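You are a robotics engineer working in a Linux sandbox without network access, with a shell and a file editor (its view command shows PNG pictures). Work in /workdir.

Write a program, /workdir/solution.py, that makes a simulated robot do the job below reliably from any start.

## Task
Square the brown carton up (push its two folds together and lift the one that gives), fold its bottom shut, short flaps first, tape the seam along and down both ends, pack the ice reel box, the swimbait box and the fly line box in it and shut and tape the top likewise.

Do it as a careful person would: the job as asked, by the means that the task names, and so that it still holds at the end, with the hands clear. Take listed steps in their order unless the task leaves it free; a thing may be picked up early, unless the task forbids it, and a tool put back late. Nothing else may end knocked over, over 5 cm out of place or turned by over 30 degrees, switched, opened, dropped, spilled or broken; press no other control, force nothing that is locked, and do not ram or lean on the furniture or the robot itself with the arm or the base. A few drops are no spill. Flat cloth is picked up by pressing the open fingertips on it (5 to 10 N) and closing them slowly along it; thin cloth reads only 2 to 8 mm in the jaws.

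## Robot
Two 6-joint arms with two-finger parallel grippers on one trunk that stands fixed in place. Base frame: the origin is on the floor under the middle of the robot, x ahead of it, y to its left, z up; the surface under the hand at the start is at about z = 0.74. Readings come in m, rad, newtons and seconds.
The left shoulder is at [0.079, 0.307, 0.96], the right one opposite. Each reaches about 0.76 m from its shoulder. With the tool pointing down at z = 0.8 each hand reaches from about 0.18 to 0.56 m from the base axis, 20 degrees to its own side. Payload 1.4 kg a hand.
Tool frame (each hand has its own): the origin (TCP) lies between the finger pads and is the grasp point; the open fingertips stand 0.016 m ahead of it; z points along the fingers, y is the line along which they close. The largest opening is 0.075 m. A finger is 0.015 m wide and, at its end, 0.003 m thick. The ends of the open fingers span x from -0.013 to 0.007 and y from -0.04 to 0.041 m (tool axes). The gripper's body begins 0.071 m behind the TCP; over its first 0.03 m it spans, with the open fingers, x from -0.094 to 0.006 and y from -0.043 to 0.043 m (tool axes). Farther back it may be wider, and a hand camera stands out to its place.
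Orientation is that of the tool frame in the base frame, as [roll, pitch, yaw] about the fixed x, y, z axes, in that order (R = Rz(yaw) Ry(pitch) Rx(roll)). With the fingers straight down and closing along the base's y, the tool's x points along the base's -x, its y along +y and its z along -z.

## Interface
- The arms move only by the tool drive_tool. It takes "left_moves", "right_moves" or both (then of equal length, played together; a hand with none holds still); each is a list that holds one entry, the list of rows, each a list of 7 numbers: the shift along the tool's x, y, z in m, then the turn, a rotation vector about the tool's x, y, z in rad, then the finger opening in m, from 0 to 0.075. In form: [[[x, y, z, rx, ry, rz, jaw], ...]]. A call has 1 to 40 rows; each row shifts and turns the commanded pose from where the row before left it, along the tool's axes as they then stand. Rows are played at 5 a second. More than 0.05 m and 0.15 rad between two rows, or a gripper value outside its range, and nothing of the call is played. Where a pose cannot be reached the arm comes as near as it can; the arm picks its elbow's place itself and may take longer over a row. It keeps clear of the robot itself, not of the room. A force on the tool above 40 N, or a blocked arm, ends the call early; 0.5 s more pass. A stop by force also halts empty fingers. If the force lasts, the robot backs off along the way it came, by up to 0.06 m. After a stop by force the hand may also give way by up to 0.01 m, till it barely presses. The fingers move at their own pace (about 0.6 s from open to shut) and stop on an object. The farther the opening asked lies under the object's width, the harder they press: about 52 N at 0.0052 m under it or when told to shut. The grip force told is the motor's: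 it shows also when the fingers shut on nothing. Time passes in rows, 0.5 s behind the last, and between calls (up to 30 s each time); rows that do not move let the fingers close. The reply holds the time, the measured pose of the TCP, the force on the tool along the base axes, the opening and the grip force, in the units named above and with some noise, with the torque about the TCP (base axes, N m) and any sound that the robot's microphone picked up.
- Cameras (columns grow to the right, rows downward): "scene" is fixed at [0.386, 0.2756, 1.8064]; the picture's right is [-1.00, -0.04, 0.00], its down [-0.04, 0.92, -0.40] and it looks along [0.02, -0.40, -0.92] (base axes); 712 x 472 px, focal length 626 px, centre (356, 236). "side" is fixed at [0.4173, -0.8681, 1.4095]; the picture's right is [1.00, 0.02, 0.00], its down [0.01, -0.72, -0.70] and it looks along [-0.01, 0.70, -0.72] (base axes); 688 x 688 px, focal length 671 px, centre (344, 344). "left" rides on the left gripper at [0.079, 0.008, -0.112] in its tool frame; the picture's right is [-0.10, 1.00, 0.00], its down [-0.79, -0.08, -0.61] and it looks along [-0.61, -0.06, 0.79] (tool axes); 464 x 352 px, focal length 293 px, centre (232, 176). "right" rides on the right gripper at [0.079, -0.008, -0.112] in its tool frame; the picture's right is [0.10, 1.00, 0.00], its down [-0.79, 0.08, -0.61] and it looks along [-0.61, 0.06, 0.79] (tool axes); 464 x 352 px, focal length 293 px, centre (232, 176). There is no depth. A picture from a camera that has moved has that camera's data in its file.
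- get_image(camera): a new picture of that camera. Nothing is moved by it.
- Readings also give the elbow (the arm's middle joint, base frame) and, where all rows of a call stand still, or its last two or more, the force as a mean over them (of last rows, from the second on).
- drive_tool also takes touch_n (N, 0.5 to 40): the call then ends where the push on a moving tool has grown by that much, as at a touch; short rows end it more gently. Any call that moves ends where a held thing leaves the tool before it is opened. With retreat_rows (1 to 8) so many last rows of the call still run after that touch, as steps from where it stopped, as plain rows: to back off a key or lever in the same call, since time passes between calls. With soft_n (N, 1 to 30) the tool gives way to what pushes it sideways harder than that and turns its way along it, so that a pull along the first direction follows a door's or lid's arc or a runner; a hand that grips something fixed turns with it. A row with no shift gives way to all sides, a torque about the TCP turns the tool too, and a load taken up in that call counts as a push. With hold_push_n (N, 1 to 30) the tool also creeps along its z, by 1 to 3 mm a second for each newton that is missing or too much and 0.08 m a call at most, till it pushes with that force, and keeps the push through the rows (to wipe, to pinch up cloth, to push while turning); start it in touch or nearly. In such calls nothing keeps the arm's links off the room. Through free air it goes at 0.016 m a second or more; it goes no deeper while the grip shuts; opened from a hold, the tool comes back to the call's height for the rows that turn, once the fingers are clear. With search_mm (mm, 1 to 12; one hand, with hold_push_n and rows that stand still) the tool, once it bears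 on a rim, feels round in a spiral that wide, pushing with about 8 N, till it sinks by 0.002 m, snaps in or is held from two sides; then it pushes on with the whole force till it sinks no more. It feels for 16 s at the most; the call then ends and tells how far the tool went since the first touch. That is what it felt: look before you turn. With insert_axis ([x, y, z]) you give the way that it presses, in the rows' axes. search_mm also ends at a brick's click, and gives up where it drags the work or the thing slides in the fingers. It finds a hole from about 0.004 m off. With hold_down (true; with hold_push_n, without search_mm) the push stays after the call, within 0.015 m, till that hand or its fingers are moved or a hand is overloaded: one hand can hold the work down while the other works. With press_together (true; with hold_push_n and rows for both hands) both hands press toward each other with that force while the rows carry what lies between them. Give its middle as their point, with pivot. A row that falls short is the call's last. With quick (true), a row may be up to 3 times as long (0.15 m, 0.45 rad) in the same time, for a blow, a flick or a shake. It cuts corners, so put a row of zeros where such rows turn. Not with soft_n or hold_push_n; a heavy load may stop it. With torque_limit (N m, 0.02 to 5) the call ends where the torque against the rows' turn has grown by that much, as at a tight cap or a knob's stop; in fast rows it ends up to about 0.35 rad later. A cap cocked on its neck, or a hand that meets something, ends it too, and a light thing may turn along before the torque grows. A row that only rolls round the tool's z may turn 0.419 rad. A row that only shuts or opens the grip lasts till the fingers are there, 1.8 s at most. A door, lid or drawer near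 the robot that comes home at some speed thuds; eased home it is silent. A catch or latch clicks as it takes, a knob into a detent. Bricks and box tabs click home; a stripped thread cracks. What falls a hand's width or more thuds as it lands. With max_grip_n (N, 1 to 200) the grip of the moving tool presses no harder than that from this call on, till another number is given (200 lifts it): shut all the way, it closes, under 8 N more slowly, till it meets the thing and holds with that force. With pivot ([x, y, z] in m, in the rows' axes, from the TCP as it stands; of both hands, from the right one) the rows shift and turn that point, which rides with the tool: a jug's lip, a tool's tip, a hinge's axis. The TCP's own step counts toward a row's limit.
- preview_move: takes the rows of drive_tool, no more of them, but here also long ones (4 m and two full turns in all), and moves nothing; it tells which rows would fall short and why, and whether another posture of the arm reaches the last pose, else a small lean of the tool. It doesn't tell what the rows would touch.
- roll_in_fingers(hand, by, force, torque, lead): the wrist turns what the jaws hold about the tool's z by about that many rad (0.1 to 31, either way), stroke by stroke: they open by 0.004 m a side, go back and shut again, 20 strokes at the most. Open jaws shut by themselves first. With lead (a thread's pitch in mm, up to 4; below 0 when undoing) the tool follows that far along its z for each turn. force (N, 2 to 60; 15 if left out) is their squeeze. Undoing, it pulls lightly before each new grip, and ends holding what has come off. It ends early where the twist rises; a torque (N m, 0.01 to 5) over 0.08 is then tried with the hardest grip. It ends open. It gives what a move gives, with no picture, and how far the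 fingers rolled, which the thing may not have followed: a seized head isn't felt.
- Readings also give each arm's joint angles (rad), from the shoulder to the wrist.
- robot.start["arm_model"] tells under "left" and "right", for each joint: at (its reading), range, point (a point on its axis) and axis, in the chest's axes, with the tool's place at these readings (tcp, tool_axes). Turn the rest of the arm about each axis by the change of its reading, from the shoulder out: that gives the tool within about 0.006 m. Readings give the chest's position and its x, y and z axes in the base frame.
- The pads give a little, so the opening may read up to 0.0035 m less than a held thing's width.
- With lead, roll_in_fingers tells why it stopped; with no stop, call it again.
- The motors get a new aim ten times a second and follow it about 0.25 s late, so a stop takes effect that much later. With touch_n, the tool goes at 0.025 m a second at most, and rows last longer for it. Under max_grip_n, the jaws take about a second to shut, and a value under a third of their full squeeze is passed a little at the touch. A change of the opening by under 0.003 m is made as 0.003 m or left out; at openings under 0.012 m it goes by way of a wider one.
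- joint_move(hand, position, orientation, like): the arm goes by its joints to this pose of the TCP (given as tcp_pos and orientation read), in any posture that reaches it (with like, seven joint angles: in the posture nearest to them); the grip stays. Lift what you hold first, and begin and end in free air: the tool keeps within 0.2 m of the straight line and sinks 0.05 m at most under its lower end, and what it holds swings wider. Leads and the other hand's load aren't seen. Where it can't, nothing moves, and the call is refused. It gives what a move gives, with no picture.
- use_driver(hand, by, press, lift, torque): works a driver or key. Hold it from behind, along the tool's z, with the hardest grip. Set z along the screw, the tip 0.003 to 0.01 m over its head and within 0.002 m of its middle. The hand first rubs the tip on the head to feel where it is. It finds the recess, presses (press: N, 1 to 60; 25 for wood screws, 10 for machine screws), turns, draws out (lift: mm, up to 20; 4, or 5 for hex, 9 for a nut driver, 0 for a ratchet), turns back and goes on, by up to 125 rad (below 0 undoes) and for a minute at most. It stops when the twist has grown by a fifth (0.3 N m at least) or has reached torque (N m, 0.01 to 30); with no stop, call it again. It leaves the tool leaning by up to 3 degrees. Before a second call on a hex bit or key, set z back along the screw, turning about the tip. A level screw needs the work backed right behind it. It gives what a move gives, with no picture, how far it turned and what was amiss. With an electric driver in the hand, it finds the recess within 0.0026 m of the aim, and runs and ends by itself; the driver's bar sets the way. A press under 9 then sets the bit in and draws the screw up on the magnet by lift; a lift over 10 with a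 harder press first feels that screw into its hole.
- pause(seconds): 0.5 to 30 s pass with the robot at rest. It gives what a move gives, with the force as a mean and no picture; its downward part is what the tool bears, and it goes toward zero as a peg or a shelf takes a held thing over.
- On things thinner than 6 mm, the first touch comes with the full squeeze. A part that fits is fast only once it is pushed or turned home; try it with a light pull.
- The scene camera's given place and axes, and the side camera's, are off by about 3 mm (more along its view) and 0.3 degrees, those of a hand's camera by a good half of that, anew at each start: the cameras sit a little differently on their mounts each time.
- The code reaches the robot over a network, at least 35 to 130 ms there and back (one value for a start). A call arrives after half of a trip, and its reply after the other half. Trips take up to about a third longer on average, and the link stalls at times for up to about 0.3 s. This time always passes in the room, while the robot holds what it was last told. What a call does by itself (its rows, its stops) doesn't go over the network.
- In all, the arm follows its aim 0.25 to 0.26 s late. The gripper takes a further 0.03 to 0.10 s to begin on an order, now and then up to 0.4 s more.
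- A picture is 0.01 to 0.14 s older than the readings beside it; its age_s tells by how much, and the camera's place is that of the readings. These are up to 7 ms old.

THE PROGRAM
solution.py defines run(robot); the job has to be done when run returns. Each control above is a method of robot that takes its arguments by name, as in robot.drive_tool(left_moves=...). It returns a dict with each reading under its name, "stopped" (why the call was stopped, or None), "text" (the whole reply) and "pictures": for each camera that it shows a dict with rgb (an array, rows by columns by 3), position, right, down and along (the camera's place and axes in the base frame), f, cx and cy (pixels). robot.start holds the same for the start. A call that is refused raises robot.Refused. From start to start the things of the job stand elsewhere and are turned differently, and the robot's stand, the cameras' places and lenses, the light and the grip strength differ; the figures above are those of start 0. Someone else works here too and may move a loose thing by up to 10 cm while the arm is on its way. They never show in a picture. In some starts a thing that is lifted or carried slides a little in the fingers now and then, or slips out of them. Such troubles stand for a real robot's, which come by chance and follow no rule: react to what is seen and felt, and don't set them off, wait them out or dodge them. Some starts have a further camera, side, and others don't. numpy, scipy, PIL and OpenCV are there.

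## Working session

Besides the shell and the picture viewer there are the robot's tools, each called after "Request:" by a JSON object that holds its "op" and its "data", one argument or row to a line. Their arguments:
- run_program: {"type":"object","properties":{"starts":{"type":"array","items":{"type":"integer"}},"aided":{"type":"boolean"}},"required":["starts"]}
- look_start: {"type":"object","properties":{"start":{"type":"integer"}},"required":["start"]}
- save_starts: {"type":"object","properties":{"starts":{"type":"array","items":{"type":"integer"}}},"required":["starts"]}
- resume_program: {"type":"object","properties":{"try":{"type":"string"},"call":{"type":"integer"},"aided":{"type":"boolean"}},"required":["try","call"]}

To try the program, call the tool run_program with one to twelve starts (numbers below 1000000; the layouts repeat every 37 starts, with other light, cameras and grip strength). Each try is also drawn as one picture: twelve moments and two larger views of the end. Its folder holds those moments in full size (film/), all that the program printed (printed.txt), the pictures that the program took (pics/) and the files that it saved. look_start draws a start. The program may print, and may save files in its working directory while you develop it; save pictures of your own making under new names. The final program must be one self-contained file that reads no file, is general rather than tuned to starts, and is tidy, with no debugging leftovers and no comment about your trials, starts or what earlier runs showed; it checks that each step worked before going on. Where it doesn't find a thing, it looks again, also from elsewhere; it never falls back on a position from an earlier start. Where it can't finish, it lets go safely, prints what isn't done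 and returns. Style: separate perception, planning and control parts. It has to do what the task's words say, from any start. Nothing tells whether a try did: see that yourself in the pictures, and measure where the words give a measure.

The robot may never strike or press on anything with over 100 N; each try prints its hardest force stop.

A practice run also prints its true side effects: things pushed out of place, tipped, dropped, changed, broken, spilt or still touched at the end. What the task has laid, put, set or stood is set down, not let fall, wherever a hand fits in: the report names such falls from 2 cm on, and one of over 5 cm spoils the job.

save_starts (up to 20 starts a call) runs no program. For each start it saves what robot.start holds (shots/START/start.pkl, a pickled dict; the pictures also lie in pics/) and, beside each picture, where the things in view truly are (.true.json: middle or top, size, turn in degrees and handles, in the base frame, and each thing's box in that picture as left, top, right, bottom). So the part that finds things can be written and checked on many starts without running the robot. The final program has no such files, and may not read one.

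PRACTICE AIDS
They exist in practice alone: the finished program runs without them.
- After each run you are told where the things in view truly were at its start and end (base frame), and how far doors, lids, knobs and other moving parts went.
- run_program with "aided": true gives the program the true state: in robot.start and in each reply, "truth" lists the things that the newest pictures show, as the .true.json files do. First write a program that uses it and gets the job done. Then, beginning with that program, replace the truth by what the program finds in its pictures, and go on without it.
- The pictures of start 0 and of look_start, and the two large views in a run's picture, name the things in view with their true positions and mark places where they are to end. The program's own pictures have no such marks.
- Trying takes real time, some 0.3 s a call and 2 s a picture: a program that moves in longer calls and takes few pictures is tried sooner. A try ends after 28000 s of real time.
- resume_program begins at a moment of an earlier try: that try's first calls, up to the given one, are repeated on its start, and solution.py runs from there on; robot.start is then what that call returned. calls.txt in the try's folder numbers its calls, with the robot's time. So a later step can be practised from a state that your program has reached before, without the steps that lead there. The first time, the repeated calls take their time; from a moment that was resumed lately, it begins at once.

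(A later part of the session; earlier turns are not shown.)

```bash
cd /workdir; cat src/70_job.py
```

```text
# ----------------------------------------------------------------------------------------------
# Control: the job, step by step
# ----------------------------------------------------------------------------------------------

class Job:
    def __init__(self, robot):
        self.scene = Scene()
        self.rig = Rig(robot, self.scene)
        self.lookout = Lookout(self.rig)
        self.squaring_place = self.squaring_worth = self.gun_home = self.taken_from = None
        self.gun_taken, self.taped, self.packed = False, False, {}

    def steps(self):
        return [("finding the things", self.survey),
                ("making room", self.make_room),
                ("laying the carton straight", self.lay_straight),
                ("squaring the carton up", self.square_up),
                ("standing the carton bottom up", self.stand_up),
                ("folding the bottom's short flaps", self.shut_shorts),
                ("folding the bottom's long flaps", self.shut_longs),
                ("taping the bottom", self.seal),
                ("turning the carton over", self.turn_over),
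                *[("packing the " + name, functools.partial(self.pack, name)) for name in PACKING],
                ("folding the top's short flaps", self.shut_shorts),
                ("folding the top's long flaps", self.shut_longs),
                ("taping the top", self.seal),
                ("putting the tape gun back", self.return_gun)]

    def achieve(self, done, act, attempts=4):
        """Act until a check is passed; after a mishap, back out and take stock before going on."""
        for _ in range(attempts):
            try:
                if done():
                    return
                act()
            except Mishap as mishap:
                print("trying again:", mishap)
                self.recover()
        if not done():
            raise Stuck("too many attempts have failed")

    def clear_hands(self):
        """Back out of the work, lay down what is held and draw the arms back."""
        rig = self.rig
        for _ in range(3):
            with contextlib.suppress(Mishap):
                for hand in HANDS:
                    rig.withdraw(hand)
                for hand, (name, _) in list(rig.held.items()):
                    self.lay_gun(self.taken_from) if name == GUN else self.set_down(hand, self.taken_from)
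                return rig.rest(*HANDS)

    def recover(self):
        self.clear_hands()
        views, fallen = self.lookout.views(), self.rig.fallen
        for name in [CARTON, GUN, *ITEMS]:
            if name in fallen and name in ITEMS and self.lookout.sees_inside("left", name):
                self.note_packed(name)
            elif name in fallen:
                self.lookout.find_anew(name, views)
            elif name in self.scene.things:
                self.lookout.locate(name, views)
            fallen.discard(name)

    def approach(self, name, goals, opening=None):
        """Bring hands to poses near a thing and look again. Gives the small shift that the new look asks for."""
        before = self.scene.things[name].frame
        for hand, goal in goals.items():
            self.rig.travel(hand, goal, opening[hand] if isinstance(opening, dict) else opening)
        now = self.lookout.locate(name, self.lookout.views(*goals)).frame
        distance, angle = gap(before, now)
        if distance > 0.015 or angle > 6 * DEG:
            raise Mishap(f"the {name} is not where it was")
        return now @ inverse(before)

    def survey(self):
        self.lookout.survey()
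        self.gun_home = self.scene.things[GUN].frame

    # Boxes

    def take(self, name, hand, grip):
        rig, box = self.rig, self.scene.things[name]
        tool = self.approach(name, {hand: shifted(box.frame @ grip, HOVER * Z)}, OPEN) @ box.frame @ grip
        rig.follow({hand: [shifted(tool, 0.03 * Z), tool]}, 0.08)
        rig.set_fingers(hand, 0, force=12, rows=6)
        if abs(rig.gap(hand) - width_in(box, grip) + 0.002) > 0.006:
            rig.set_fingers(hand, OPEN)
            raise Mishap(f"the grip has missed the {name}")
        rig.held[hand], self.taken_from = (name, grip), tool @ inverse(grip)
        rig.follow({hand: [shifted(tool, 0.025 * Z)]}, 0.08)

    def transfer(self, name, goals):
        try:
            hand, grip, goal = plan_transfer(self.scene, name, goals)
        except Mishap:
            return self.pull(name)
        self.take(name, hand, grip)
        self.set_down(hand, goal)

    def set_down(self, hand, goal):
        rig, (name, grip) = self.rig, self.rig.held[hand]
        rig.travel(hand, shifted(goal @ grip, 0.025 * Z))
        rig.follow({hand: [shifted(goal @ grip, -0.001 * Z)]}, 0.05)
        rig.release(hand)
        rig.set_fingers(hand, OPEN)
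        self.scene.put(at(self.scene.things[name], goal))
        rig.follow({hand: [shifted(goal @ grip, HOVER * Z)]})
        self.lookout.locate(name, self.lookout.views(hand))

    def pull(self, name):
        stroke = plan_pull(self.scene, name)
        stroke = stroke.moved(self.approach(name, {stroke.hand: stroke.tools[0]}, 0))
        self.rig.play(stroke, speed=0.06)
        box = self.scene.things[name]
        self.scene.put(at(box, shifted(box.frame, stroke.tools[-1, :3, 3] - stroke.tools[0, :3, 3])))
        self.lookout.inspect(name, [stroke.hand])

    def make_room(self):
        scene = self.scene
        self.squaring_place, self.squaring_worth = plan_squaring_place(scene.without(*ITEMS))
        sweep = between(scene.carton.place() @ FLAT_MIDDLE, self.squaring_place @ FLAT_MIDDLE, np.linspace(0, 1, 6))
        packing = packing_places(scene.without(*ITEMS))[0]
        needed = [WORK_AREA, Block(packing, (0.26, 0.19, 0.3))] + [Block(frame, np.add(FLAT_SIZE, 0.04)) for frame in sweep]

        def is_clear(name):
            box = scene.things[name]
            return min(block.distance(apply(box.frame, box.solids[0].rim(0, 0.02))).min() for block in needed) > -0.012

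        for name in sorted(ITEMS, key=lambda name: -scene.things[name].frame[1, 3]):
            self.achieve(lambda: is_clear(name), lambda: self.transfer(name, parking_spots(scene, name, needed)))

    # The flat carton

    def lay_straight(self):
        def lies_straight():
            place, enough = self.scene.carton.place(), min(0.15, 0.7 * self.squaring_worth)
            distance, angle = gap(place, self.squaring_place)
            return (distance < 0.012 and angle < 3 * DEG or squaring_worths(self.scene, place[None])[0] > enough
                    and stand_up_worth(self.scene, place) > enough)

        self.achieve(lies_straight, lambda: self.slide(lying(self.squaring_place, FLAT)), attempts=7)

    def slide(self, goal):
        strokes, reached = plan_slide(self.scene, goal)
        shift = self.approach(CARTON, {stroke.hand: stroke.tools[0] for stroke in strokes}, 0)
        self.rig.play(*[stroke.moved(shift) for stroke in strokes], speed=0.06)
        self.scene.put(at(self.scene.carton, shift @ reached))
        self.lookout.locate(CARTON, self.lookout.views(*HANDS))

    def square_up(self):
        self.achieve(lambda: abs(self.scene.carton.lean) < 12 * DEG, self.square)

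    def square(self):
        rig, carton = self.rig, self.scene.carton
        squaring = Squaring(carton.place(), carton.lean + SHUT)
        self.approach(CARTON, squaring.beside(0.035), {"left": 0, "right": OPEN})
        squaring.place = self.scene.carton.place()
        rig.follow({hand: [squaring.beside(0.015)[hand], tool] for hand, tool in squaring.beside(-0.006).items()}, 0.05)
        squaring.levels = {hand: np.clip(apply(rig.at(hand), point)[2] - TABLE, -0.006, 0.004)
                           for hand, point in (("left", TIP), ("right", PAD_EDGE))}
        rig.play(*squaring.lift(), speed=0.05)
        rig.follow({"right": [squaring.steady()]}, 0.04)
        rig.follow({"left": [squaring.prop(0.014, 0.01), squaring.prop(0.09, 0.12)]})
        rig.follow({"right": squaring.overbend()}, 0.04)
        rig.pause(8)
        rig.follow({"right": squaring.release()}, 0.06)
        self.scene.put(Carton(-5 * DEG, frame=lying(squaring.place, 85 * DEG)))
        self.lookout.inspect(CARTON, HANDS)

    # Moving the carton

    def stand_up(self):
        self.achieve(lambda: self.scene.carton.stands(), lambda: self.pinch_carry(*plan_stand_up(self.scene)[1:]))

    def clasp(self, clasp, shift):
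        self.rig.follow({clasp.hand: shift @ clasp.tools}, 0.06)
        self.rig.set_fingers(clasp.hand, clasp.shut, clasp.force, rows=5)
        if self.rig.gap(clasp.hand) < BOARD / 3:
            raise Mishap("the grip has missed the flap")

    def unclasp(self, clasp):
        self.rig.set_fingers(clasp.hand, min(max(clasp.opening, self.rig.gap(clasp.hand) + 0.02), OPEN), rows=3)

    def pinch_carry(self, hand, grip, hover, way):
        rig, carton = self.rig, self.scene.carton
        rig.make_way(hand, way @ grip)
        clasp = Clasp(hand, [carton.frame @ hover, carton.frame @ grip])
        self.clasp(clasp, self.approach(CARTON, {hand: clasp.tools[0]}, clasp.opening))
        rig.follow({hand: way[:-1] @ grip}, 0.08, 0.45)
        rig.follow({hand: way[-1:] @ grip}, 0.04)
        self.unclasp(clasp)
        self.scene.put(at(carton, way[-1]))
        rig.follow({hand: [way[-1] @ hover]})
        self.lookout.inspect(CARTON)

    def bring_to(self, places, distance=0.018, angle=6 * DEG):
        """Slide the standing carton to one of the first of these poses: by a free flap, or else by two walls."""
        scene, goals = self.scene, self.scene.carton.resting(places[:12])

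        def is_there():
            scene.put(scene.carton.like(goals[0]))
            distances, angles = gap(scene.carton.frame, goals)
            return np.any((distances < distance) & (angles < angle))

        def slide():
            try:
                plan = plan_pinch(scene, goals, 0.002)[1:]
            except Mishap:
                return self.slide(goals[0])
            self.pinch_carry(*plan)

        with contextlib.suppress(Stuck):
            self.achieve(is_there, slide, attempts=3)

    def turn_over(self):
        self.scene.put(self.scene.carton.other_end())
        self.taped = False
        self.achieve(lambda: self.scene.carton.stands(), self.roll, attempts=6)

    def roll(self):
        scene = self.scene
        self.bring_to(rolling_places(scene), 0.025, 8 * DEG)
        _, strokes, goal = plan_squeeze(scene, rolling_places(scene, 1)[:80:4])
        shift = self.approach(CARTON, {stroke.hand: stroke.tools[0] for stroke in strokes}, OPEN)
        self.rig.play(*[stroke.moved(shift) for stroke in strokes], speed=0.05, spin=0.3)
        unrolled = scene.carton
        scene.put(at(unrolled, shift @ goal))
        self.lookout.inspect(CARTON, HANDS, unrolled)

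    # Flaps

    def shut_shorts(self):
        for index in SHORTS:
            self.achieve(lambda: self.scene.carton.upper[index] > FOLDED, lambda: self.fold(index))
            self.achieve(lambda: self.scene.carton.upper[index] > 82 * DEG, lambda: self.crease(index))

    def shut_longs(self):
        for index in LONGS:
            self.achieve(lambda: self.scene.carton.upper[index] > 35 * DEG, lambda: self.fold(index))

    def fold(self, index):
        self.bring_to(taping_places(self.scene))
        rig, fold = self.rig, plan_fold(self.scene, index)
        shift = self.approach(CARTON, fold.comes, 0)
        rig.play(*[stroke.moved(shift) for stroke in fold.strokes], speed=0.04, spin=0.4)
        rig.pause(4)
        back = int(SPRINGS_TO * len(fold.strokes[0].tools))
        rig.follow({stroke.hand: shift @ [*stroke.tools[:back - 1:-1], fold.leaves[stroke.hand]] for stroke in fold.strokes}, 0.06)
        self.lookout.inspect_flaps(fold.strokes[0].hand, [index], SPRINGS_TO * BENDS[index])

    def crease(self, index):
        """Folded card springs back, so a short flap is pinched far down against its wall for a while."""
        self.bring_to(taping_places(self.scene))
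        clasp = plan_straddle(self.scene, index)
        shift = self.approach(CARTON, {clasp.hand: clasp.tools[0]}, clasp.opening)
        self.clasp(clasp, shift)
        self.rig.pause(9)
        self.unclasp(clasp)
        self.rig.follow({clasp.hand: shift @ clasp.tools[::-1]}, 0.08)
        self.lookout.inspect_flaps(clasp.hand, [index], SHUT)

    # The tape gun

    def take_gun(self, grip):
        rig, gun = self.rig, self.scene.things[GUN]
        tool = self.approach(GUN, {"right": shifted(gun.frame @ grip, GUN_HOVER * Z)}, GUN_OPENING) @ gun.frame @ grip
        rig.follow({"right": [shifted(tool, 0.03 * Z), tool]}, 0.08, still=1)
        rig.set_fingers("right", 0, rows=5)
        if abs(rig.gap("right") - width_in(gun, grip)) > 0.004:
            rig.set_fingers("right", GUN_OPENING)
            raise Mishap("the grip has missed the " + GUN)
        rig.held["right"], self.taken_from = (GUN, grip), tool @ inverse(grip)
        if not self.gun_taken:
            self.gun_home, self.gun_taken = self.taken_from, True
        rig.follow({"right": [tool, shifted(tool, 0.03 * Z)]}, 0.06)

    def lay_gun(self, goal):
        rig, tool = self.rig, goal @ self.rig.held["right"][1]
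        rig.travel("right", shifted(tool, 0.03 * Z))
        rig.follow({"right": [tool]}, 0.04)
        rig.release("right")
        rig.follow({"right": [tool]}, 0.04)
        rig.set_fingers("right", GUN_OPENING)
        self.scene.put(at(self.scene.things[GUN], goal))
        rig.follow({"right": [shifted(tool, GUN_HOVER * Z)]})
        if goal[2, 2] > 0.99:
            self.lookout.locate(GUN, self.lookout.views("right"))

    def shift_gun(self, goals):
        """Lay the gun down at one of these poses; one that has fallen over is righted first."""
        fallen_over = quarters_over(self.scene.things[GUN].frame) != 0
        grip, goal = plan_gun_shift(self.scene, righting_poses(self.scene) if fallen_over else goals)
        self.take_gun(grip)
        self.lay_gun(goal)
        if fallen_over:
            self.rig.rest("right")
            self.lookout.find_anew(GUN, [self.lookout.look_over("right", *goal[:2, 3])] + self.lookout.views())

    def fetch_gun(self, grip):
        """The grip for taping is mostly out of reach, so the gun is first laid down turned."""
        scene = self.scene
        self.achieve(lambda: gun_worth(scene, scene.things[GUN].frame, grip)[0] > 2 * LEAST,
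                     lambda: self.shift_gun(gun_stands(scene, self.gun_home, grip)), attempts=7)
        self.take_gun(grip)

    def return_gun(self):
        def is_home():
            distance, angle = gap(self.scene.things[GUN].frame, self.gun_home)
            return distance < 0.03 and angle < 18 * DEG

        self.achieve(is_home, lambda: self.shift_gun(gun_spots(self.scene, around(self.gun_home, 0.016, 12 * DEG), 0.003)[::5]),
                     attempts=7)
        self.rig.rest(*HANDS)

    # Taping

    def seal(self):
        self.achieve(lambda: self.taped, self.tape, attempts=5)

    def tape(self):
        self.shut_longs()
        self.bring_to(taping_places(self.scene))
        rig, taping = self.rig, Taping(self.scene)
        self.fetch_gun(taping.grip)
        rig.travel("right", shifted(taping.stroke("start").tools[0], 0.04 * Z))
        taping = Taping(self.scene, [self.lookout.inspect_load("right", from_aside=True)])
        rig.follow({"right": taping.stroke("start").tools[:1]}, 0.06)
        self.begin_strip(taping)
        self.end_strip(taping)
        self.taped = True
        self.lay_gun(self.taken_from)
        self.taped = self.lookout.inspect_tape()

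    def begin_strip(self, taping):
        """The left hand shuts the long flaps and holds them till the tape is up one end and over the corner."""
        rig = self.rig
        self.approach(CARTON, {"left": taping.pressed(0, [OVER_FLAPS], [0]).tools[0]}, OPEN)
        for opening, height, push in ((OPEN, 0.04, 0), (0.06, 0.028, 5), (0.04, 0.013, 10), (HOLD_OPENING, 0, HOLD_PUSHES[0])):
            rig.openings["left"] = opening
            rig.play(taping.pressed(0, [height], [push]), speed=0.04, still=1)
        if taping.left_over_top(0, rig.at("left")) > 0.01:
            raise Mishap("the long flaps do not shut")
        self.scene.put(self.scene.carton.folded(range(4), SHUT))
        if self.lookout.read_flaps(self.lookout.views("left"), LONGS) < 60 * DEG:
            raise Mishap("a long flap has slipped past the fingers")
        leaving = taping.pressed(0, [0, OVER_FLAPS], [0, 0])
        rig.heard.clear()
        rig.play(taping.stroke("start"), speed=0.035, still=2)
        if "rip" not in "".join(rig.heard):
            raise Mishap("the tape has not taken hold")
        self.lookout.glance(CARTON, self.lookout.views("left"))
        rig.play(taping.stroke("corner"), speed=0.035)
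        rig.play(leaving, speed=0.08)
        self.lookout.glance(CARTON, self.lookout.views("left"))
        rig.rest("left")

    def end_strip(self, taping):
        rig = self.rig
        rig.play(taping.stroke("seam"), speed=0.04)
        rig.travel("left", taping.pressed(1, [OVER_TOP], [0]).tools[0], HOLD_OPENING)
        self.lookout.glance(CARTON, self.lookout.views("left"))
        rig.play(taping.pressed(1, [0, 0], [0, HOLD_PUSHES[1]]), speed=0.05)
        rig.play(*taping.backed("end"), speed=0.03)
        rig.play(*taping.backed("cut"), speed=0.03, spin=0.25)
        rig.play(taping.pressed(1, [0, OVER_TOP], [0, 0]), speed=0.08)
        rig.rest("left")

    # Packing

    def pack(self, name):
        self.achieve(lambda: name in self.packed, lambda: self.put_in(name), attempts=6)

    def put_in(self, name):
        rig, scene = self.rig, self.scene
        self.bring_to(packing_places(scene), 0.025, 10 * DEG)
        level = FLOOR + (max(self.packed.values()) if len(self.packed) == 2 else 0)
        try:
            _, hand, grip, way = plan_packing(scene, name, level)
        except Mishap:
            return self.transfer(name, packing_stands(scene, name, level))
        self.take(name, hand, grip)
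        way = self.approach(CARTON, {hand: way[0] @ grip}) @ way
        tools = way @ self.lookout.inspect_load(hand)
        rig.follow({hand: tools}, 0.06, still=1)
        rig.release(hand)
        rig.set_fingers(hand, rig.gap(hand) + 0.008)
        rig.follow({hand: tools[::-1]}, 0.08)
        if not self.lookout.sees_inside(hand, name):
            rig.fallen.add(name)
            raise Mishap(f"the {name} is not in the carton")
        self.note_packed(name)

    def note_packed(self, name):
        box = self.scene.things.pop(name)
        self.packed[name] = 2 * box.solids[0].half[np.abs(box.frame[2, :3]).argmax()]


def run(robot):
    job = Job(robot)
    steps = job.steps()
    for index, (_, step) in enumerate(steps):
        try:
            step()
        except (Stuck, Mishap) as trouble:
            print(f"Giving up: {trouble}. Not done:", ", ".join(name for name, _ in steps[index:]) + ".")
            with contextlib.suppress(Stuck):
                job.clear_hands()
            return
    print("The carton is packed and taped shut.")
```

```bash
cd /workdir; cat src/10_geometry.py src/20_arm.py src/22_shapes.py
```

```text
import contextlib
import copy
import functools
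import itertools

import cv2
import numpy as np
from scipy import ndimage
from scipy.spatial import ConvexHull
from scipy.spatial.transform import Rotation

# ----------------------------------------------------------------------------------------------
# Geometry: poses are 4 x 4 matrices in the base frame (or stacks of them), lengths in m, angles in rad
# ----------------------------------------------------------------------------------------------

X, Y, Z = np.eye(3)
DEG = np.pi / 180
HANDS = ("left", "right")
SIDE = {"left": 1.0, "right": -1.0}
OTHER = {"left": "right", "right": "left"}


def vec(*values):
    return np.array(values, float)


def unit(v):
    return v / np.linalg.norm(v, axis=-1, keepdims=True)


def dot(a, b):
    return np.sum(a * b, axis=-1)


def cross(a, b):
    return a[..., [1, 2, 0]] * b[..., [2, 0, 1]] - a[..., [2, 0, 1]] * b[..., [1, 2, 0]]


def wrap(angle, period=2 * np.pi):
    return (angle + period / 2) % period - period / 2


def swung(first, second, angle):
    """The direction that lies so far from the first toward the second, which is square to it."""
    angle = np.asarray(angle)[..., None]
    return np.cos(angle) * first + np.sin(angle) * second


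def heading(direction):
    return np.arctan2(direction[..., 1], direction[..., 0])


def rot(rotvec):
    rotvec = np.asarray(rotvec, float)
    if rotvec.ndim == 1:
        return cv2.Rodrigues(rotvec)[0]
    return Rotation.from_rotvec(rotvec.reshape(-1, 3)).as_matrix().reshape(rotvec.shape + (3,))


def rotvec_of(matrix):
    return Rotation.from_matrix(matrix[:3, :3]).as_rotvec()


def pose(position=(0, 0, 0), axes=np.eye(3)):
    result = np.zeros(np.broadcast_shapes(np.shape(position)[:-1], axes.shape[:-2]) + (4, 4))
    result[..., :3, :3], result[..., :3, 3], result[..., 3, 3] = axes, position, 1
    return result


def upright(position, yaw):
    return pose(position, rot(np.asarray(yaw)[..., None] * Z))


def inverse(frame):
    axes = np.swapaxes(frame[..., :3, :3], -1, -2)
    return pose(-dot(axes, frame[..., None, :3, 3]), axes)


def apply(frame, points):
    """One point, or rows of points, carried from a frame (or from each of a stack) into its parent."""
    points = np.asarray(points, float)
    origin = frame[..., :3, 3] if points.ndim == 1 else frame[..., None, :3, 3]
    return points @ np.swapaxes(frame[..., :3, :3], -1, -2) + origin


def shifted(frame, by):
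    return pose(frame[..., :3, 3] + by, frame[..., :3, :3])


def turned(frame, rotvec, about):
    return pose(about, rot(rotvec)) @ shifted(frame, -np.asarray(about))


def between(first, second, share):
    share = np.asarray(share)[..., None]
    turn = rotvec_of(first[:3, :3].T @ second[:3, :3])
    return pose(first[:3, 3] + share * (second[:3, 3] - first[:3, 3]), first[:3, :3] @ rot(share * turn))


def gap(first, second):
    """Distance and angle between two poses."""
    cosine = (np.sum(first[..., :3, :3] * second[..., :3, :3], axis=(-1, -2)) - 1) / 2
    return np.linalg.norm(second[..., :3, 3] - first[..., :3, 3], axis=-1), np.arccos(np.clip(cosine, -1, 1))


def tool_axes(along, toward_camera):
    """Tool orientation with the fingers along one direction and the tool's x nearest to another."""
    y = unit(cross(along, toward_camera))
    z = np.broadcast_to(unit(along), y.shape)
    return np.stack([cross(y, z), y, z], axis=-1)


def placed(point, axes, at):
    """The pose with these axes that brings one of its own points to a place."""
    return pose(at - dot(axes, np.asarray(point)[..., None, :]), axes)


def grid(*ranges):
    """All combinations of the values, as one flat array for each range."""
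    return [values.ravel() for values in np.meshgrid(*ranges, indexing="ij")]


# ----------------------------------------------------------------------------------------------
# The arm's kinematics
# ----------------------------------------------------------------------------------------------

ARM_BASE = {"left": vec(0.06, 0.3, 0.96), "right": vec(0.06, -0.3, 0.96)}
SHOULDER_OFFSET, UPPER_ARM, FOREARM, FOREARM_BEND, WRIST_LINK = 0.02, 0.264, 0.2522, 0.2403, 0.074
WRIST_IN_TOOL = vec(-0.044, 0, -0.1663)
TIP = vec(-0.003, 0, 0.016)
JOINT_LOW = vec(-2.58, -1.535, 0.30, -1.535, -1.535, -2.059)
JOINT_HIGH = vec(2.58, 2.059, 3.054, 1.535, 1.535, 2.059)
SERVO_GIVE = 1 / vec(320, 400, 300, 15, 15, 15)
LINK_GIVE = vec(1.5, 1.7, 0.7, 8, 8, 8) / 1000
LINK_MASSES = vec(1.0, 1.0, 0.35, 0.35, 0.6)


def arm_posture(hand, tool):
    """Joint angles (yaw, shoulder, elbow, wrist pitch, wrist yaw, roll) and the arm's corner points."""
    centre = apply(tool, WRIST_IN_TOOL)
    yaw = heading(centre - ARM_BASE[hand])
    out = swung(X, Y, yaw)
    along = tool[..., :3, 2]
    pitch = np.arctan2(dot(along, out), along[..., 2]) % (2 * np.pi)
    link, axis = swung(Z, out, pitch), swung(Z, out, pitch - np.pi / 2)
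    wrist_yaw = np.arctan2(dot(cross(link, along), axis), dot(link, along))
    roll = np.arctan2(dot(tool[..., :3, 1], axis), -dot(tool[..., :3, 0], axis))
    shoulder = ARM_BASE[hand] + SHOULDER_OFFSET * out
    wrist = centre - WRIST_LINK * link
    span = wrist - shoulder
    cosine = (dot(span, span) - UPPER_ARM ** 2 - FOREARM ** 2) / (2 * UPPER_ARM * FOREARM)
    bend = np.arccos(np.clip(cosine, -1, 1))
    lift = np.arctan2(dot(span, out), span[..., 2]) - np.arctan2(FOREARM * np.sin(bend),
                                                                 UPPER_ARM + FOREARM * np.cos(bend))
    elbow = shoulder + UPPER_ARM * swung(Z, out, lift)
    bend = bend + FOREARM_BEND
    joints = [yaw, lift, bend - 2 * np.maximum(cosine - 1, 0), pitch - lift - bend, wrist_yaw, roll]
    return np.stack(joints, axis=-1), (shoulder, elbow, wrist, centre)


def reach_margin(hand, tool):
    """How far the nearest joint is from its end; below zero where the pose is out of reach."""
    joints = arm_posture(hand, tool)[0]
    return np.minimum(joints - JOINT_LOW, JOINT_HIGH - joints).min(axis=-1)


def arm_forward(hand, joints):
    """Tool pose for these joint angles, with a point on each joint's axis and the axes."""
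    yaw, lift, bend, wrist_pitch, wrist_yaw, roll = np.moveaxis(joints, -1, 0)
    out = swung(X, Y, yaw)
    across = cross(Z, out)
    pitch = lift + bend + wrist_pitch
    link, axis = swung(Z, out, pitch), swung(Z, out, pitch - np.pi / 2)
    shoulder = ARM_BASE[hand] + SHOULDER_OFFSET * out
    elbow = shoulder + UPPER_ARM * swung(Z, out, lift)
    wrist = elbow + FOREARM * swung(Z, out, lift + bend - FOREARM_BEND)
    centre = wrist + WRIST_LINK * link
    along = swung(link, cross(axis, link), wrist_yaw)
    axes = tool_axes(along, swung(-axis, cross(axis, along), roll))
    points = np.stack([shoulder - SHOULDER_OFFSET * out, shoulder, elbow, wrist, centre, centre], axis=-2)
    turns = np.stack([Z + 0 * out, across, across, across, axis, along], axis=-2)
    return placed(WRIST_IN_TOOL, axes, centre), points, turns


def joint_torques(hand, tool, force, point=TIP):
    _, points, turns = arm_forward(hand, arm_posture(hand, tool)[0])
    return dot(cross(turns, apply(tool, point)[..., None, :] - points), np.asarray(force)[..., None, :])


def bent(hand, tool, change):
    """The tool's pose after small changes of the joint angles."""
    return arm_forward(hand, arm_posture(hand, tool)[0] + change)[0]


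def pressing(hand, tool, force, point=TIP):
    """The pose to command so that the soft arm holds the tool here while its point pushes with a force."""
    return bent(hand, tool, joint_torques(hand, tool, force, point) * (SERVO_GIVE + LINK_GIVE))


def sag(hand, tool):
    """How far the arm's own weight bends each joint, unseen by the motors."""
    _, points, turns = arm_forward(hand, arm_posture(hand, tool)[0])
    shoulder, elbow, wrist, centre = np.moveaxis(points, -2, 0)[1:5]
    middles = [(shoulder + elbow) / 2, (elbow + wrist) / 2, 0.3 * wrist + 0.7 * centre, centre,
               apply(tool, (-0.044, 0, -0.09))]
    torques = sum(-9.81 * mass * cross(turns, middle[..., None, :] - points)[..., 2] * (np.arange(6) < link + 2)
                  for link, (mass, middle) in enumerate(zip(LINK_MASSES, middles)))
    return torques * LINK_GIVE


# ----------------------------------------------------------------------------------------------
# Shapes of the things. A carton's frame lies amid its walls, x along the seam, z toward the end at work
# ----------------------------------------------------------------------------------------------

TABLE = 0.74
BOARD, FLAP = 0.0035, 0.0764
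INSIDE, OUTSIDE = vec(0.22, 0.15), vec(0.227, 0.157, 0.101)
SIDES = (X, -X, Y, -Y)
SHORTS, LONGS = (0, 1), (2, 3)
SHUT = np.pi / 2
LID = 0.0524
FLAT = 2 * DEG
CARTON, GUN, LEAFLET = "brown carton", "tape gun", "leaflet"
ITEMS = {"ice reel box": ("blue", (0.085, 0.056, 0.04)),
         "fly line box": ("yellow", (0.09, 0.052, 0.035)),
         "swimbait box": ("green", (0.125, 0.045, 0.03))}
HANDLE, ROLL, ROLLER = vec(-0.091, -0.017, 0), vec(0.036, 0.0085, 0), vec(0.1415, -0.0505, 0)
ROLLER_RADIUS, GUN_WEIGHT, GUN_WEIGHT_POINT = 0.012, 4.0, vec(0.02, 0, 0)
GUN_ON_EDGE = [rot(-SHUT * X) @ rot(-21 * DEG * Z), rot(SHUT * X) @ rot(7 * DEG * Z)]
CORNERS = np.column_stack(grid(*[[-1, 1]] * 3))


class Block:
    """A box."""

    def __init__(self, frame, size):
        self.frame, self.half = frame, np.asarray(size, float) / 2

    def corners(self):
        return apply(self.frame, CORNERS * self.half)

    def local(self, points):
        return (points - self.frame[:3, 3]) @ self.frame[:3, :3]

    def distance(self, points):
        beyond = np.abs(self.local(points)) - self.half
        outside = np.maximum(beyond, 0)
        return np.sqrt(dot(outside, outside)) + np.minimum(beyond.max(axis=-1), 0)

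    def hides(self, eye, points):
        """Whether the box lies between the eye and each point."""
        start, way = self.local(eye), self.local(points) - self.local(eye) + 1e-12
        first, second = (-self.half - start) / way, (self.half - start) / way
        enters, leaves = np.minimum(first, second).max(axis=-1), np.maximum(first, second).min(axis=-1)
        return (enters < leaves) & (enters < 1) & (leaves > 0)

    def balls(self, pitch=0.04):
        """Balls that fill the box."""
        radius = min(self.half.min(), pitch / 2)
        ticks = [np.linspace(radius - h, h - radius, int(np.ceil(2 * (h - radius) / pitch)) + 1) for h in self.half]
        points = np.column_stack(grid(*ticks))
        return np.column_stack([apply(self.frame, points), np.full(len(points), radius)])

    def rim(self, inset, pitch):
        """Points a little within the box's edges."""
        half = np.maximum(self.half - inset, 0)
        points = np.column_stack(grid(*[np.linspace(-h, h, int(np.ceil(2 * h / pitch)) + 1) for h in half]))
        return apply(self.frame, points[np.isclose(np.abs(points), half).sum(axis=1) >= 2])


def moved(frame, blocks, grown=0.0):
    return [Block(frame @ block.frame, 2 * (block.half + grown)) for block in blocks]


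def disc(middle, radius, height, strips=6):
    size = 2 * radius * np.cos(np.pi / 2 / strips), 2 * radius * np.sin(np.pi / 2 / strips), height
    return [Block(upright(middle, np.pi * k / strips), size) for k in range(strips)]


def crease(side):
    """The middle of the upper crease of the wall that faces this way."""
    return side * (np.append(INSIDE, 0) + BOARD) / 2 + Z * (0.0467 if side[0] else 0.0506)


def span(side):
    return INSIDE[1] if side[0] else INSIDE[0]


def wall(side):
    return Block(pose(crease(side) * (1, 1, 0), np.column_stack([Z, cross(side, Z), side])),
                 (2 * crease(side)[2], span(side), BOARD))


def flap(side, angle, end=1):
    """A flap of the upper (1) or lower (-1) end; its x runs out from the crease and its z faces outward."""
    out, face = swung(end * Z, -side, angle), swung(side, end * Z, angle)
    return Block(pose(crease(side) * (1, 1, end) + out * FLAP / 2, np.column_stack([out, cross(face, out), face])),
                 (FLAP, span(side) - 2 * BOARD, BOARD))


def lying(place, opened):
    """The frame of a carton that lies on a long wall at this place, whose x runs to the fold that lifts."""
    height = BOARD + INSIDE[1] / 2 * np.sin(opened)
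    return place @ pose(height * Z + INSIDE[1] / 2 * np.cos(opened) * X, np.column_stack([X, Z, -Y]))


class Thing:
    """Something on the table: coloured parts to know it by, screens that may hide these, solid blocks, and a pose."""

    screens = ()

    def __init__(self, name, parts, solids, screens=()):
        self.name, self.parts, self.solids, self.screens = name, parts, solids, screens
        self.frame = None

    def blocks(self, grown=0.0):
        return [] if self.frame is None else moved(self.frame, self.solids, grown)

    def corners(self):
        return np.vstack([block.corners() for block in self.solids])

    def load(self, grip):
        """The thing as balls in the frame of the tool that holds it so."""
        return np.vstack([block.balls(0.03) for block in moved(inverse(grip), self.solids)])

    def resting(self, frames):
        """These poses, raised or lowered onto the table."""
        return shifted(frames, (TABLE - apply(frames, self.corners())[..., 2].min(axis=-1))[..., None] * Z)


class Carton(Thing):
    """Four walls that may lean, with flaps at both ends; their angles are in the order of SIDES."""

    def __init__(self, lean=FLAT - SHUT, upper=(0, 0, 0, 0), lower=(0, 0, 0, 0), frame=None):
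        self.lean, self.upper, self.lower = lean, vec(*upper), vec(*lower)
        hinge = -INSIDE[1] / 2 * Y
        skew = INSIDE[1] * (swung(Y, -X, lean) - Y)
        self.seats = [shifted(turned(pose(), lean * Z, hinge + side * INSIDE[0] / 2), -skew / 2) if side[0]
                      else pose(skew * side[1] / 2) for side in SIDES]
        solids = [moved(seat, [wall(side), flap(side, high), flap(side, low, -1)])
                  for seat, side, high, low in zip(self.seats, SIDES, upper, lower)]
        super().__init__(CARTON, {"card": sum(solids, [])}, sum(solids, []))
        self.frame = frame

    def changed(self, **changes):
        return Carton(**{"lean": self.lean, "upper": self.upper, "lower": self.lower, "frame": self.frame, **changes})

    def folded(self, flaps, angle):
        return self.changed(upper=np.where(np.isin(range(4), flaps), angle, self.upper))

    def seat(self, index):
        """The frame in which one wall and its flaps lie as they would in a square carton."""
        return self.frame @ self.seats[index]

    def without_flap(self, index):
        return [block for k, block in enumerate(self.blocks()) if k != 3 * index + 1]

    def hull(self):
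        low, high = self.corners().min(axis=0), self.corners().max(axis=0)
        return Block(self.frame @ pose((low + high) / 2), high - low)

    def place(self):
        """Where the lower wall of a lying carton is."""
        return self.frame @ inverse(lying(pose(), self.lean + SHUT))

    def is_flat(self):
        return self.lean < 2 * FLAT - SHUT

    def stands(self):
        return self.frame[2, 2] > 0.7

    def half_turned(self):
        """The same carton, described with its x and y reversed."""
        order = [1, 0, 3, 2]
        return Carton(self.lean, self.upper[order], self.lower[order], self.frame @ pose(axes=rot(np.pi * Z)))

    def rightward(self):
        """The same carton, described with its x toward the robot's right."""
        return self.half_turned() if self.frame[1, 0] > 0 else self

    def like(self, frame):
        """The same carton, described so that it rests as at this pose and is turned least from it."""
        return min(self, self.half_turned(), key=lambda twin: gap(twin.frame, frame)[1] - 4 * twin.frame[2, :3] @ frame[2, :3])

    def other_end(self):
        """The same carton, described with the other end as the one at work."""
        order = [0, 1, 3, 2]
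        return Carton(-self.lean, self.lower[order], self.upper[order], self.frame @ pose(axes=rot(np.pi * X)))


def item(name):
    colour, size = ITEMS[name]
    return Thing(name, {colour: [Block(pose(), size)]}, [Block(pose(), size)])


def tape_gun():
    """Its x runs from the handle to the nose; it lies on its steel plate, with z up."""
    handle = Block(pose(HANDLE), (0.125, 0.022, 0.032))
    nose = Block(pose((0.1215, -0.035, 0)), (0.064, 0.055, 0.058))
    return Thing(GUN, {"red": [handle] + disc(ROLL + 0.0225 * Z, 0.0375, 0.003)},
                 [handle, nose] + disc(ROLL, 0.054, 0.058, strips=3), disc(ROLL - 0.004 * Z, 0.052, 0.044, strips=3))


def leaflet():
    """A board that leans back from its lower edge, with a stand behind it."""
    up = swung(Z, X, 24 * DEG)
    board = Block(pose(0.1475 * up, np.column_stack([up, Y, cross(up, Y)])), (0.295, 0.42, 0.002))
    return Thing(LEAFLET, {"paper": [board]}, [board, Block(pose((0.145, 0, 0.1)), (0.11, 0.42, 0.2))])
```

```bash
cd /workdir; cat src/25_clearance.py src/40_scene.py src/60_rig.py
```

```text
# ----------------------------------------------------------------------------------------------
# The robot's shape and its clearance. Arms are sets of balls, obstacles are blocks
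# ----------------------------------------------------------------------------------------------

OPEN = 0.075
FINGER_BALLS = np.array(
    [(x, 0.002, 0.012, 0.004) for x in (-0.009, 0.001)]
    + [(x, 0.003, -0.002, 0.005) for x in (-0.018, -0.008, 0.001)]
    + [(x, 0.005, -0.02, 0.007) for x in (-0.031, -0.016, -0.001)]
    + [(x, 0.008, -0.04, 0.009) for x in (-0.05, -0.027, -0.004)]
    + [(x, 0.011, -0.064, 0.012) for x in (-0.09, -0.062, -0.034, -0.006)])
PALM_BALLS = np.array(
    [(x, y, -0.083, 0.016) for x in (-0.082, -0.044, -0.008) for y in (-0.03, 0, 0.03)]
    + [(-0.044, 0, -0.11, 0.031), (-0.044, 0, -0.14, 0.031), (-0.085, 0, -0.11, 0.018)]
    + [(x, 0, -0.123, 0.009) for x in (0, 0.02, 0.04, 0.06)] + [(0.085, 0, -0.123, 0.018)])
LINK_RADII = vec(0.036, 0.036, 0.045, 0.04, 0.04, 0.04, 0.04, 0.05, 0.04, 0.04, 0.04, 0.05)
LIMB_ENDS = (15, 30, 39, 42, 47, 49, 55, 59)
FINGERS, PALM, LINKS, UPPER_LINK = slice(0, 30), slice(30, 47), slice(47, 59), slice(55, 59)
TABLE_BLOCK = Block(pose((0.6, 0, TABLE - 0.25)), (1.0, 2.4, 0.5))
TRUNK = [Block(pose((0, 0, 0.83)), (0.32, 0.88, 0.07)), Block(pose((-0.02, 0, 1.3)), (0.09, 0.09, 1.0))]
PLINTHS = [Block(pose(base - 0.06 * Z), (0.09, 0.09, 0.1)) for base in ARM_BASE.values()]


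def with_radii(points, radii):
    return np.concatenate([points, np.broadcast_to(radii[:, None], points.shape[:-1] + (1,))], axis=-1)


def moved_balls(frame, balls):
    return with_radii(apply(frame, balls[:, :3]), balls[:, 3])


def arm_balls(hand, tool, opening, load=None):
    """Fingers, palm, links and, last, what the hand carries."""
    finger = FINGER_BALLS + (0, opening / 2, 0, 0)
    joints, (shoulder, elbow, wrist, centre) = arm_posture(hand, tool)
    motor = centre + 0.035 * swung(Z, swung(X, Y, joints[..., 0]), joints[..., 1:4].sum(axis=-1) - np.pi / 2)
    links = [centre, motor] + [wrist + share * (elbow - wrist) for share in np.linspace(0, 1, 6)]
    links += [elbow + share * (shoulder - elbow) for share in (0.25, 0.5, 0.75, 1)]
    balls = [moved_balls(tool, np.vstack([finger, finger * (1, -1, 1, 1), PALM_BALLS])),
             with_radii(np.stack(links, axis=-2), LINK_RADII)]
    return np.concatenate(balls + ([] if load is None else [moved_balls(tool, load)]), axis=-2)


def clearance(balls, blocks):
    gaps = [(block.distance(balls[..., :3]) - balls[..., 3]).min(axis=-1) for block in blocks]
    return np.min(gaps, axis=0) if gaps else np.ones(balls.shape[:-2])


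def spacing(first, second):
    """Smallest gap between two sets of balls."""
    a, b = first[..., :3], second[..., :3]
    squares = dot(a, a)[..., None] + dot(b, b)[..., None, :] - 2 * a @ np.swapaxes(b, -1, -2)
    return (np.sqrt(np.abs(squares)) - first[..., 3, None] - second[..., None, :, 3]).min(axis=(-1, -2))


def own_room(balls):
    """How far an arm and its load stay from the robot's body and from the arm's own upper part."""
    outer = np.delete(balls, np.arange(LINKS.start, LINKS.stop), axis=-2)
    return np.min([clearance(balls, TRUNK), clearance(outer, PLINTHS) - 0.015,
                   spacing(outer, balls[..., UPPER_LINK, :]) - 0.02], axis=0)


def joint_line(start, end, step=0.04):
    count = int(np.ceil(np.abs((end - start) * (1, 1, 1, 0.6, 0.5, 0.4)).max() / step)) + 1
    return np.linspace(start, end, count + 1)[1:]


def shortened(hand, line, is_open, random, rounds=150):
    """A way by the joints with its detours cut, a few joints at a time."""
    def length(joints):
        tools = arm_forward(hand, joints)[0]
        distance, angle = gap(tools[:-1], tools[1:])
        return np.sum(distance * (1 + 10 * np.maximum(tools[1:, 2, 3] - 1.05, 0)) + 0.1 * angle)

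    for _ in range(rounds):
        first, last = np.sort(random.choice(len(line), 2, replace=False))
        part = line[first:last + 1]
        trial = part + random.choice([0, 0.4, 1], 6) * (np.linspace(part[0], part[-1], len(part)) - part)
        if length(trial) < length(part) - 0.002 and is_open(trial):
            line[first:last + 1] = trial
    return line


def free_path(hand, start, goal, room, wanted=0.025, attempts=1500):
    """Tool poses along a way by the joints that keeps room(tools) over the wanted clearance, or None.

    Close to either end the way may be as tight as that end is.
    """
    ends = [np.clip(arm_posture(hand, tool)[0], JOINT_LOW + 0.02, JOINT_HIGH - 0.02) for tool in (start, goal)]
    tight = [(tool, room(tool) - 0.002) for tool in (start, goal)]

    def is_open(line):
        tools = arm_forward(hand, line)[0]
        need = np.min([least + 0.3 * np.maximum(gap(tools, end)[0] - 0.01, 0) for end, least in tight], axis=0)
        ahead = dot(apply(tools, WRIST_IN_TOOL) - ARM_BASE[hand], swung(X, Y, line[:, 0]))
        return ahead.min() > 0.08 and np.all(room(tools) >= np.minimum(need, wanted))

    if is_open(joint_line(*ends)):
        return [*arm_forward(hand, joint_line(*ends))[0], goal]
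    random, trees = np.random.default_rng(0), [[[end]] for end in ends]
    for attempt in range(attempts):
        grown, other = trees[attempt % 2], trees[1 - attempt % 2]
        branch = grown[random.integers(len(grown))]
        step = random.normal(size=6) * (0.5, 0.5, 0.5, 1, 1, 1) - (0, 0.3, 0.2, 0, 0, 0)
        joints = np.clip(branch[-1] + step * random.choice([0.1, 0.3, 0.6]), JOINT_LOW + 0.1, JOINT_HIGH - 0.1)
        if is_open(joint_line(branch[-1], joints)):
            grown.append(branch + [joints])
            for twig in sorted(other, key=lambda b: np.linalg.norm(b[-1] - joints))[:2]:
                if is_open(joint_line(joints, twig[-1])):
                    way = (grown[-1] + twig[::-1])[::1 - 2 * (attempt % 2)]
                    line = np.vstack([way[0], *map(joint_line, way, way[1:])])
                    return [*arm_forward(hand, shortened(hand, line, is_open, random)[1:])[0], goal]
    return None


# ----------------------------------------------------------------------------------------------
# Planning: the scene, and the rating of moves. A worth is the least margin of any joint, in rad,
# or the least clearance, with a centimetre counted as a quarter of a radian
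# ----------------------------------------------------------------------------------------------

AMPLE, PER_METRE, LEAST = 0.4, 25, 0.04


class Mishap(Exception):
    """A step has gone wrong; it may be tried again."""


class Stuck(Exception):
    """A step cannot be done."""


class Scene:
    """What is known of the table and of the things on it."""

    def __init__(self):
        self.things, self.table = {}, None

    @property
    def carton(self):
        return self.things[CARTON]

    def put(self, thing):
        self.things[thing.name] = thing

    def having(self, *things):
        """A copy of the scene in which these things are otherwise."""
        twin = copy.copy(self)
        twin.things = {**self.things, **{thing.name: thing for thing in things}}
        return twin

    def without(self, *names):
        twin = copy.copy(self)
        twin.things = {name: thing for name, thing in self.things.items() if name not in names}
        return twin

    def blocks(self, *but):
        """The things as obstacles, a carton as its hull."""
        groups = [[thing.hull()] if name == CARTON else thing.blocks(0.008 * (name == LEAFLET))
                  for name, thing in self.things.items() if name not in but]
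        return sum(groups, [])

    def hiding(self, name):
        """What may hide a thing from a camera."""
        return TRUNK + PLINTHS + [block for other, thing in self.things.items() if other != name
                                  for block in thing.blocks()]

    def inland(self, points):
        """How far points lie within the table's edges."""
        return -(points[..., :2] @ self.table[:, :2].T + self.table[:, 2]).max(axis=-1)


def attitudes(tilts, step=20):
    """Tool orientations with the fingers leaning by these angles from straight down, every way round."""
    tilt, azimuth, roll = grid(np.array(tilts) * DEG, *[np.arange(0, 360, step) * DEG] * 2)
    along, level = swung(-Z, swung(X, Y, azimuth), tilt), swung(Y, -X, azimuth)
    return tool_axes(along, swung(level, cross(along, level), roll))[(tilt > 0) | (azimuth == 0)]


def worth(hand, tools, opening, blocks, load=None, slack=0.0, score=None):
    """The worth of each candidate; tools are stacked by moment, then by candidate. Slack adds to the clearance."""
    tools = np.asarray(tools)
    reach = reach_margin(hand, tools).min(axis=0)
    score = np.minimum(reach - 0.6 * np.maximum(reach - AMPLE / 2, 0), AMPLE if score is None else score)
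    for moment in tools:
        keep = np.flatnonzero(score > 0)
        for part in np.array_split(keep, len(keep) // 500 + 1) if len(keep) else ():
            balls = arm_balls(hand, moment[part], opening, load)
            room = np.minimum(clearance(balls, blocks) + slack, own_room(balls) / 2)
            score[part] = np.minimum(score[part], PER_METRE * room)
    return score


def best(score, what):
    index = np.unravel_index(np.argmax(score), np.shape(score))
    if np.asarray(score)[index] < LEAST:
        raise Mishap("the arms find no way to " + what)
    return index if len(index) > 1 else index[0]


def some(places, what):
    if not len(places):
        raise Mishap("there is no place " + what)
    return places


def best_plan(planner, choices, worth_of):
    """The best plan that a planner makes for any of these choices."""
    plans, failure = [], None
    for choice in choices:
        try:
            plans.append(planner(choice))
        except Mishap as mishap:
            failure = mishap
    if not plans:
        raise failure
    return max(plans, key=worth_of)


def planned_worth(planner, *arguments):
    """The worth of what a planner makes of its task; zero where it finds no way."""
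    try:
        return planner(*arguments)[0]
    except Mishap:
        return 0


def apart(first, second):
    """The worth of the gap between the two arms."""
    return 5 * (spacing(first[..., 1::2, :], second[..., 1::2, :]) - 0.025)


def best_pair(tools, scores, openings, what, count=40):
    """For each hand the index of its candidate, so that both are good and the arms stay apart."""
    picks, balls = {}, {}
    for hand in HANDS:
        order = np.argsort(-scores[hand])[:max(np.sum(scores[hand] > scores[hand].max() / 2), 1)]
        picks[hand] = order[np.unique(np.int32(np.linspace(0, 1, count) ** 2 * (len(order) - 1)))]
        balls[hand] = arm_balls(hand, np.asarray(tools[hand])[:, picks[hand]], openings[hand])
    gaps = np.min([apart(left[:, None], right) for left, right in zip(*balls.values())], axis=0)
    left, right = (scores[hand][picks[hand]] for hand in HANDS)
    score = np.minimum(np.minimum.outer(left, right), gaps) + 0.02 * np.add.outer(left, right)
    return {hand: picks[hand][index] for hand, index in zip(HANDS, best(score, what))}, score.max()


class Stroke:
    """Tool poses in turn, each with the force that a point of the tool is to push with there."""

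    def __init__(self, hand, tools, forces=(0, 0, 0), points=TIP, worth=0.0):
        self.hand, self.tools, self.worth = hand, np.asarray(tools), worth
        self.forces, self.points = (np.broadcast_to(values, (len(tools), 3)) for values in (forces, points))

    def moved(self, shift):
        return Stroke(self.hand, shift @ self.tools, self.forces @ shift[:3, :3].T, self.points, self.worth)

    def aims(self):
        return [pressing(self.hand, *moment) for moment in zip(self.tools, self.forces, self.points)]


# ----------------------------------------------------------------------------------------------
# Control: the arms
# ----------------------------------------------------------------------------------------------

ROW_TIME, MOST_ROWS = 0.2, 40


def thinned(start, path, shift, turn):
    """Few of a way's poses, with about this shift or turn between them."""
    poses = np.array([start, *path])
    distance, angle = gap(poses[:-1], poses[1:])
    cost = np.append(0, np.cumsum(np.maximum(np.maximum(distance / shift, angle / turn), 1e-6)))
    places = np.interp(np.linspace(0, cost[-1], int(np.ceil(1.05 * cost[-1])) + 1)[1:], cost, np.arange(len(poses)))
    return [between(poses[k], poses[k + 1], place - k)
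            for place, k in zip(places, np.minimum(places.astype(int), len(poses) - 2))]


class Rig:
    """The robot, driven by the true poses of its hands."""

    def __init__(self, robot, scene):
        self.robot, self.scene, self.reading = robot, scene, robot.start
        self.calibration = Calibration(robot.start)
        self.sent = {hand: read_pose(robot.start, hand) for hand in HANDS}
        self.openings = dict.fromkeys(HANDS, OPEN)
        self.held, self.fallen, self.heard = {}, set(), []
        eyes = [picture["position"] for camera, picture in robot.start["pictures"].items() if camera not in HANDS]
        self.rests = {hand: plan_rest(hand, eyes) for hand in HANDS}

    def at(self, hand):
        return self.calibration.true(hand, read_pose(self.reading, hand))

    def gap(self, hand):
        return self.reading[hand + "_finger_gap"]

    def force(self, hand):
        return np.array(self.reading[hand + "_contact_force"])

    def load(self, hand):
        if hand in self.held:
            name, grip = self.held[hand]
            return self.scene.things[name].load(grip)

    def balls(self, hand):
        return arm_balls(hand, self.at(hand), self.gap(hand), self.load(hand))

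    def view(self, camera, picture=None):
        picture = picture or self.robot.get_image(camera=camera)["pictures"][camera]
        return View(camera, picture, self.calibration, [arm_balls(h, self.at(h), self.gap(h)) for h in HANDS])

    def bearing(self, hand, tools):
        """The poses to aim at, so that a heavy load does not pull the hand down from these."""
        name, grip = self.held.get(hand, (None, None))
        return pressing(hand, tools, GUN_WEIGHT * Z, apply(inverse(grip), GUN_WEIGHT_POINT)) if name == GUN else tools

    def follow(self, paths, speed=0.1, spin=0.6, still=0, **options):
        """Move hands together through equally many poses each. Gives whether a wanted touch has ended the move."""
        aims = {hand: np.concatenate([[self.sent[hand]], self.calibration.read(hand, self.bearing(hand, np.array(path)))])
                for hand, path in paths.items()}
        distance, angle = np.max([gap(path[:-1], path[1:]) for path in aims.values()], axis=0)
        counts = np.ceil(np.maximum(distance / speed, angle / spin) / ROW_TIME - 0.02).astype(int)
        steps = [(k, (n + 1) / count) for k, count in enumerate(counts) for n in range(count)]
        steps += [(len(counts) - 1, 1)] * max(still, not steps)
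        for first in range(0, len(steps), MOST_ROWS):
            moves = {}
            for hand, path in aims.items():
                rows = []
                for k, share in steps[first:first + MOST_ROWS]:
                    aim = between(path[k], path[k + 1], share)
                    step, self.sent[hand] = inverse(self.sent[hand]) @ aim, aim
                    rows.append([float(value) for value in (*step[:3, 3], *rotvec_of(step), self.openings[hand])])
                moves[hand + "_moves"] = [rows]
            trouble = self.call(self.robot.drive_tool, **moves, **options)
            if trouble:
                self.sent.update({hand: read_pose(self.reading, hand) for hand in paths})
                if "touch_n" in options and "touch" in trouble:
                    return True
                raise Mishap(trouble)
        return False

    def call(self, control, **arguments):
        """Gives what has cut the call short, if anything."""
        try:
            self.reading = control(**arguments)
        except self.robot.Refused as refusal:
            return "refused: " + str(refusal)
        lines = self.reading["text"].split("\n")
        self.heard += [line for line in lines if line.startswith("heard")]
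        if self.reading["stopped"]:
            self.sent = {hand: read_pose(self.reading, hand) for hand in HANDS}
        for hand, (name, grip) in list(self.held.items()):
            thing, frame = self.scene.things[name], self.at(hand) @ inverse(grip)
            if self.gap(hand) < 0.012:
                self.fallen.add(self.release(hand))
            self.scene.put(at(thing, frame if hand in self.held else thing.resting(frame)))
        return self.reading["stopped"] or next((line for line in lines if "out of reach" in line), None)

    def release(self, hand):
        """Note that a hand carries its load no longer, and give the load's name."""
        return self.held.pop(hand)[0]

    def play(self, *strokes, **manner):
        return self.follow({stroke.hand: stroke.aims() for stroke in strokes}, **manner)

    def pause(self, seconds):
        self.call(self.robot.pause, seconds=seconds)

    def set_fingers(self, hand, opening, force=200, rows=4):
        self.openings[hand] = opening
        trouble = self.call(self.robot.drive_tool, max_grip_n=force,
                            **{hand + "_moves": [[[0.0] * 6 + [float(opening)]] * rows]})
        if trouble and "left the tool" not in trouble:
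            raise Mishap(trouble)

    def room(self, hand, opening):
        """The clearance of an arm from everything else, as a function of its tool's poses."""
        load, other = self.load(hand), self.balls(OTHER[hand])
        blocks = self.scene.blocks(*[name for name, _ in self.held.values()]) + [TABLE_BLOCK]

        def room(tools):
            balls = arm_balls(hand, tools, opening, load)
            return np.min([clearance(balls, blocks), own_room(balls), spacing(balls, other) - 0.03], axis=0)

        return room

    def travel(self, hand, goal, opening=None):
        """Take a hand through free air to a pose; the other arm makes way if it has to."""
        opening = self.openings[hand] if opening is None else opening
        self.make_way(hand, [goal])
        room = self.room(hand, self.gap(hand) if hand in self.held else max(opening, self.gap(hand)))
        path = free_path(hand, self.at(hand), goal, room)
        if path is None:
            raise Mishap(f"the {hand} arm finds no free way")
        self.openings[hand] = opening
        speed, spin = (0.16, 0.55) if hand in self.held else (0.24, 0.72)
        self.follow({hand: thinned(self.at(hand), path, speed * ROW_TIME, spin * ROW_TIME)}, speed, spin, still=1)
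        distance, angle = gap(self.sent[hand], read_pose(self.reading, hand))
        if hand not in self.held and (distance > 0.004 or angle > 2 * DEG):
            self.sent[hand] = read_pose(self.reading, hand)
            self.follow({hand: [goal]}, still=1)

    def make_way(self, hand, tools):
        """Draw the other arm back if it is idle and near any of these poses."""
        other = OTHER[hand]
        near = spacing(arm_balls(hand, np.array(tools), OPEN, self.load(hand)), self.balls(other)).min() < 0.06
        if near and other not in self.held and not self.resting(other):
            self.rest(other)

    def resting(self, hand):
        return gap(self.at(hand), self.rests[hand])[0] < 0.03

    def rest(self, *hands):
        for hand in hands:
            if not self.resting(hand):
                self.travel(hand, self.rests[hand])

    def withdraw(self, hand):
        """Back out of whatever the hand has stopped in."""
        self.sent[hand] = read_pose(self.reading, hand)
        if hand not in self.held and self.reading[hand + "_gripper_force"] > 2 and self.gap(hand) > BOARD / 3:
            self.set_fingers(hand, min(self.gap(hand) + 0.025, OPEN))
        if self.room(hand, self.gap(hand))(self.at(hand)) < 0.02:
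            scene = self.scene.without(*[name for name, _ in self.held.values()])
            way = plan_withdrawal(scene, hand, self.at(hand), self.gap(hand), self.balls(OTHER[hand]), self.load(hand))
            self.follow({hand: [way]}, 0.06)
```

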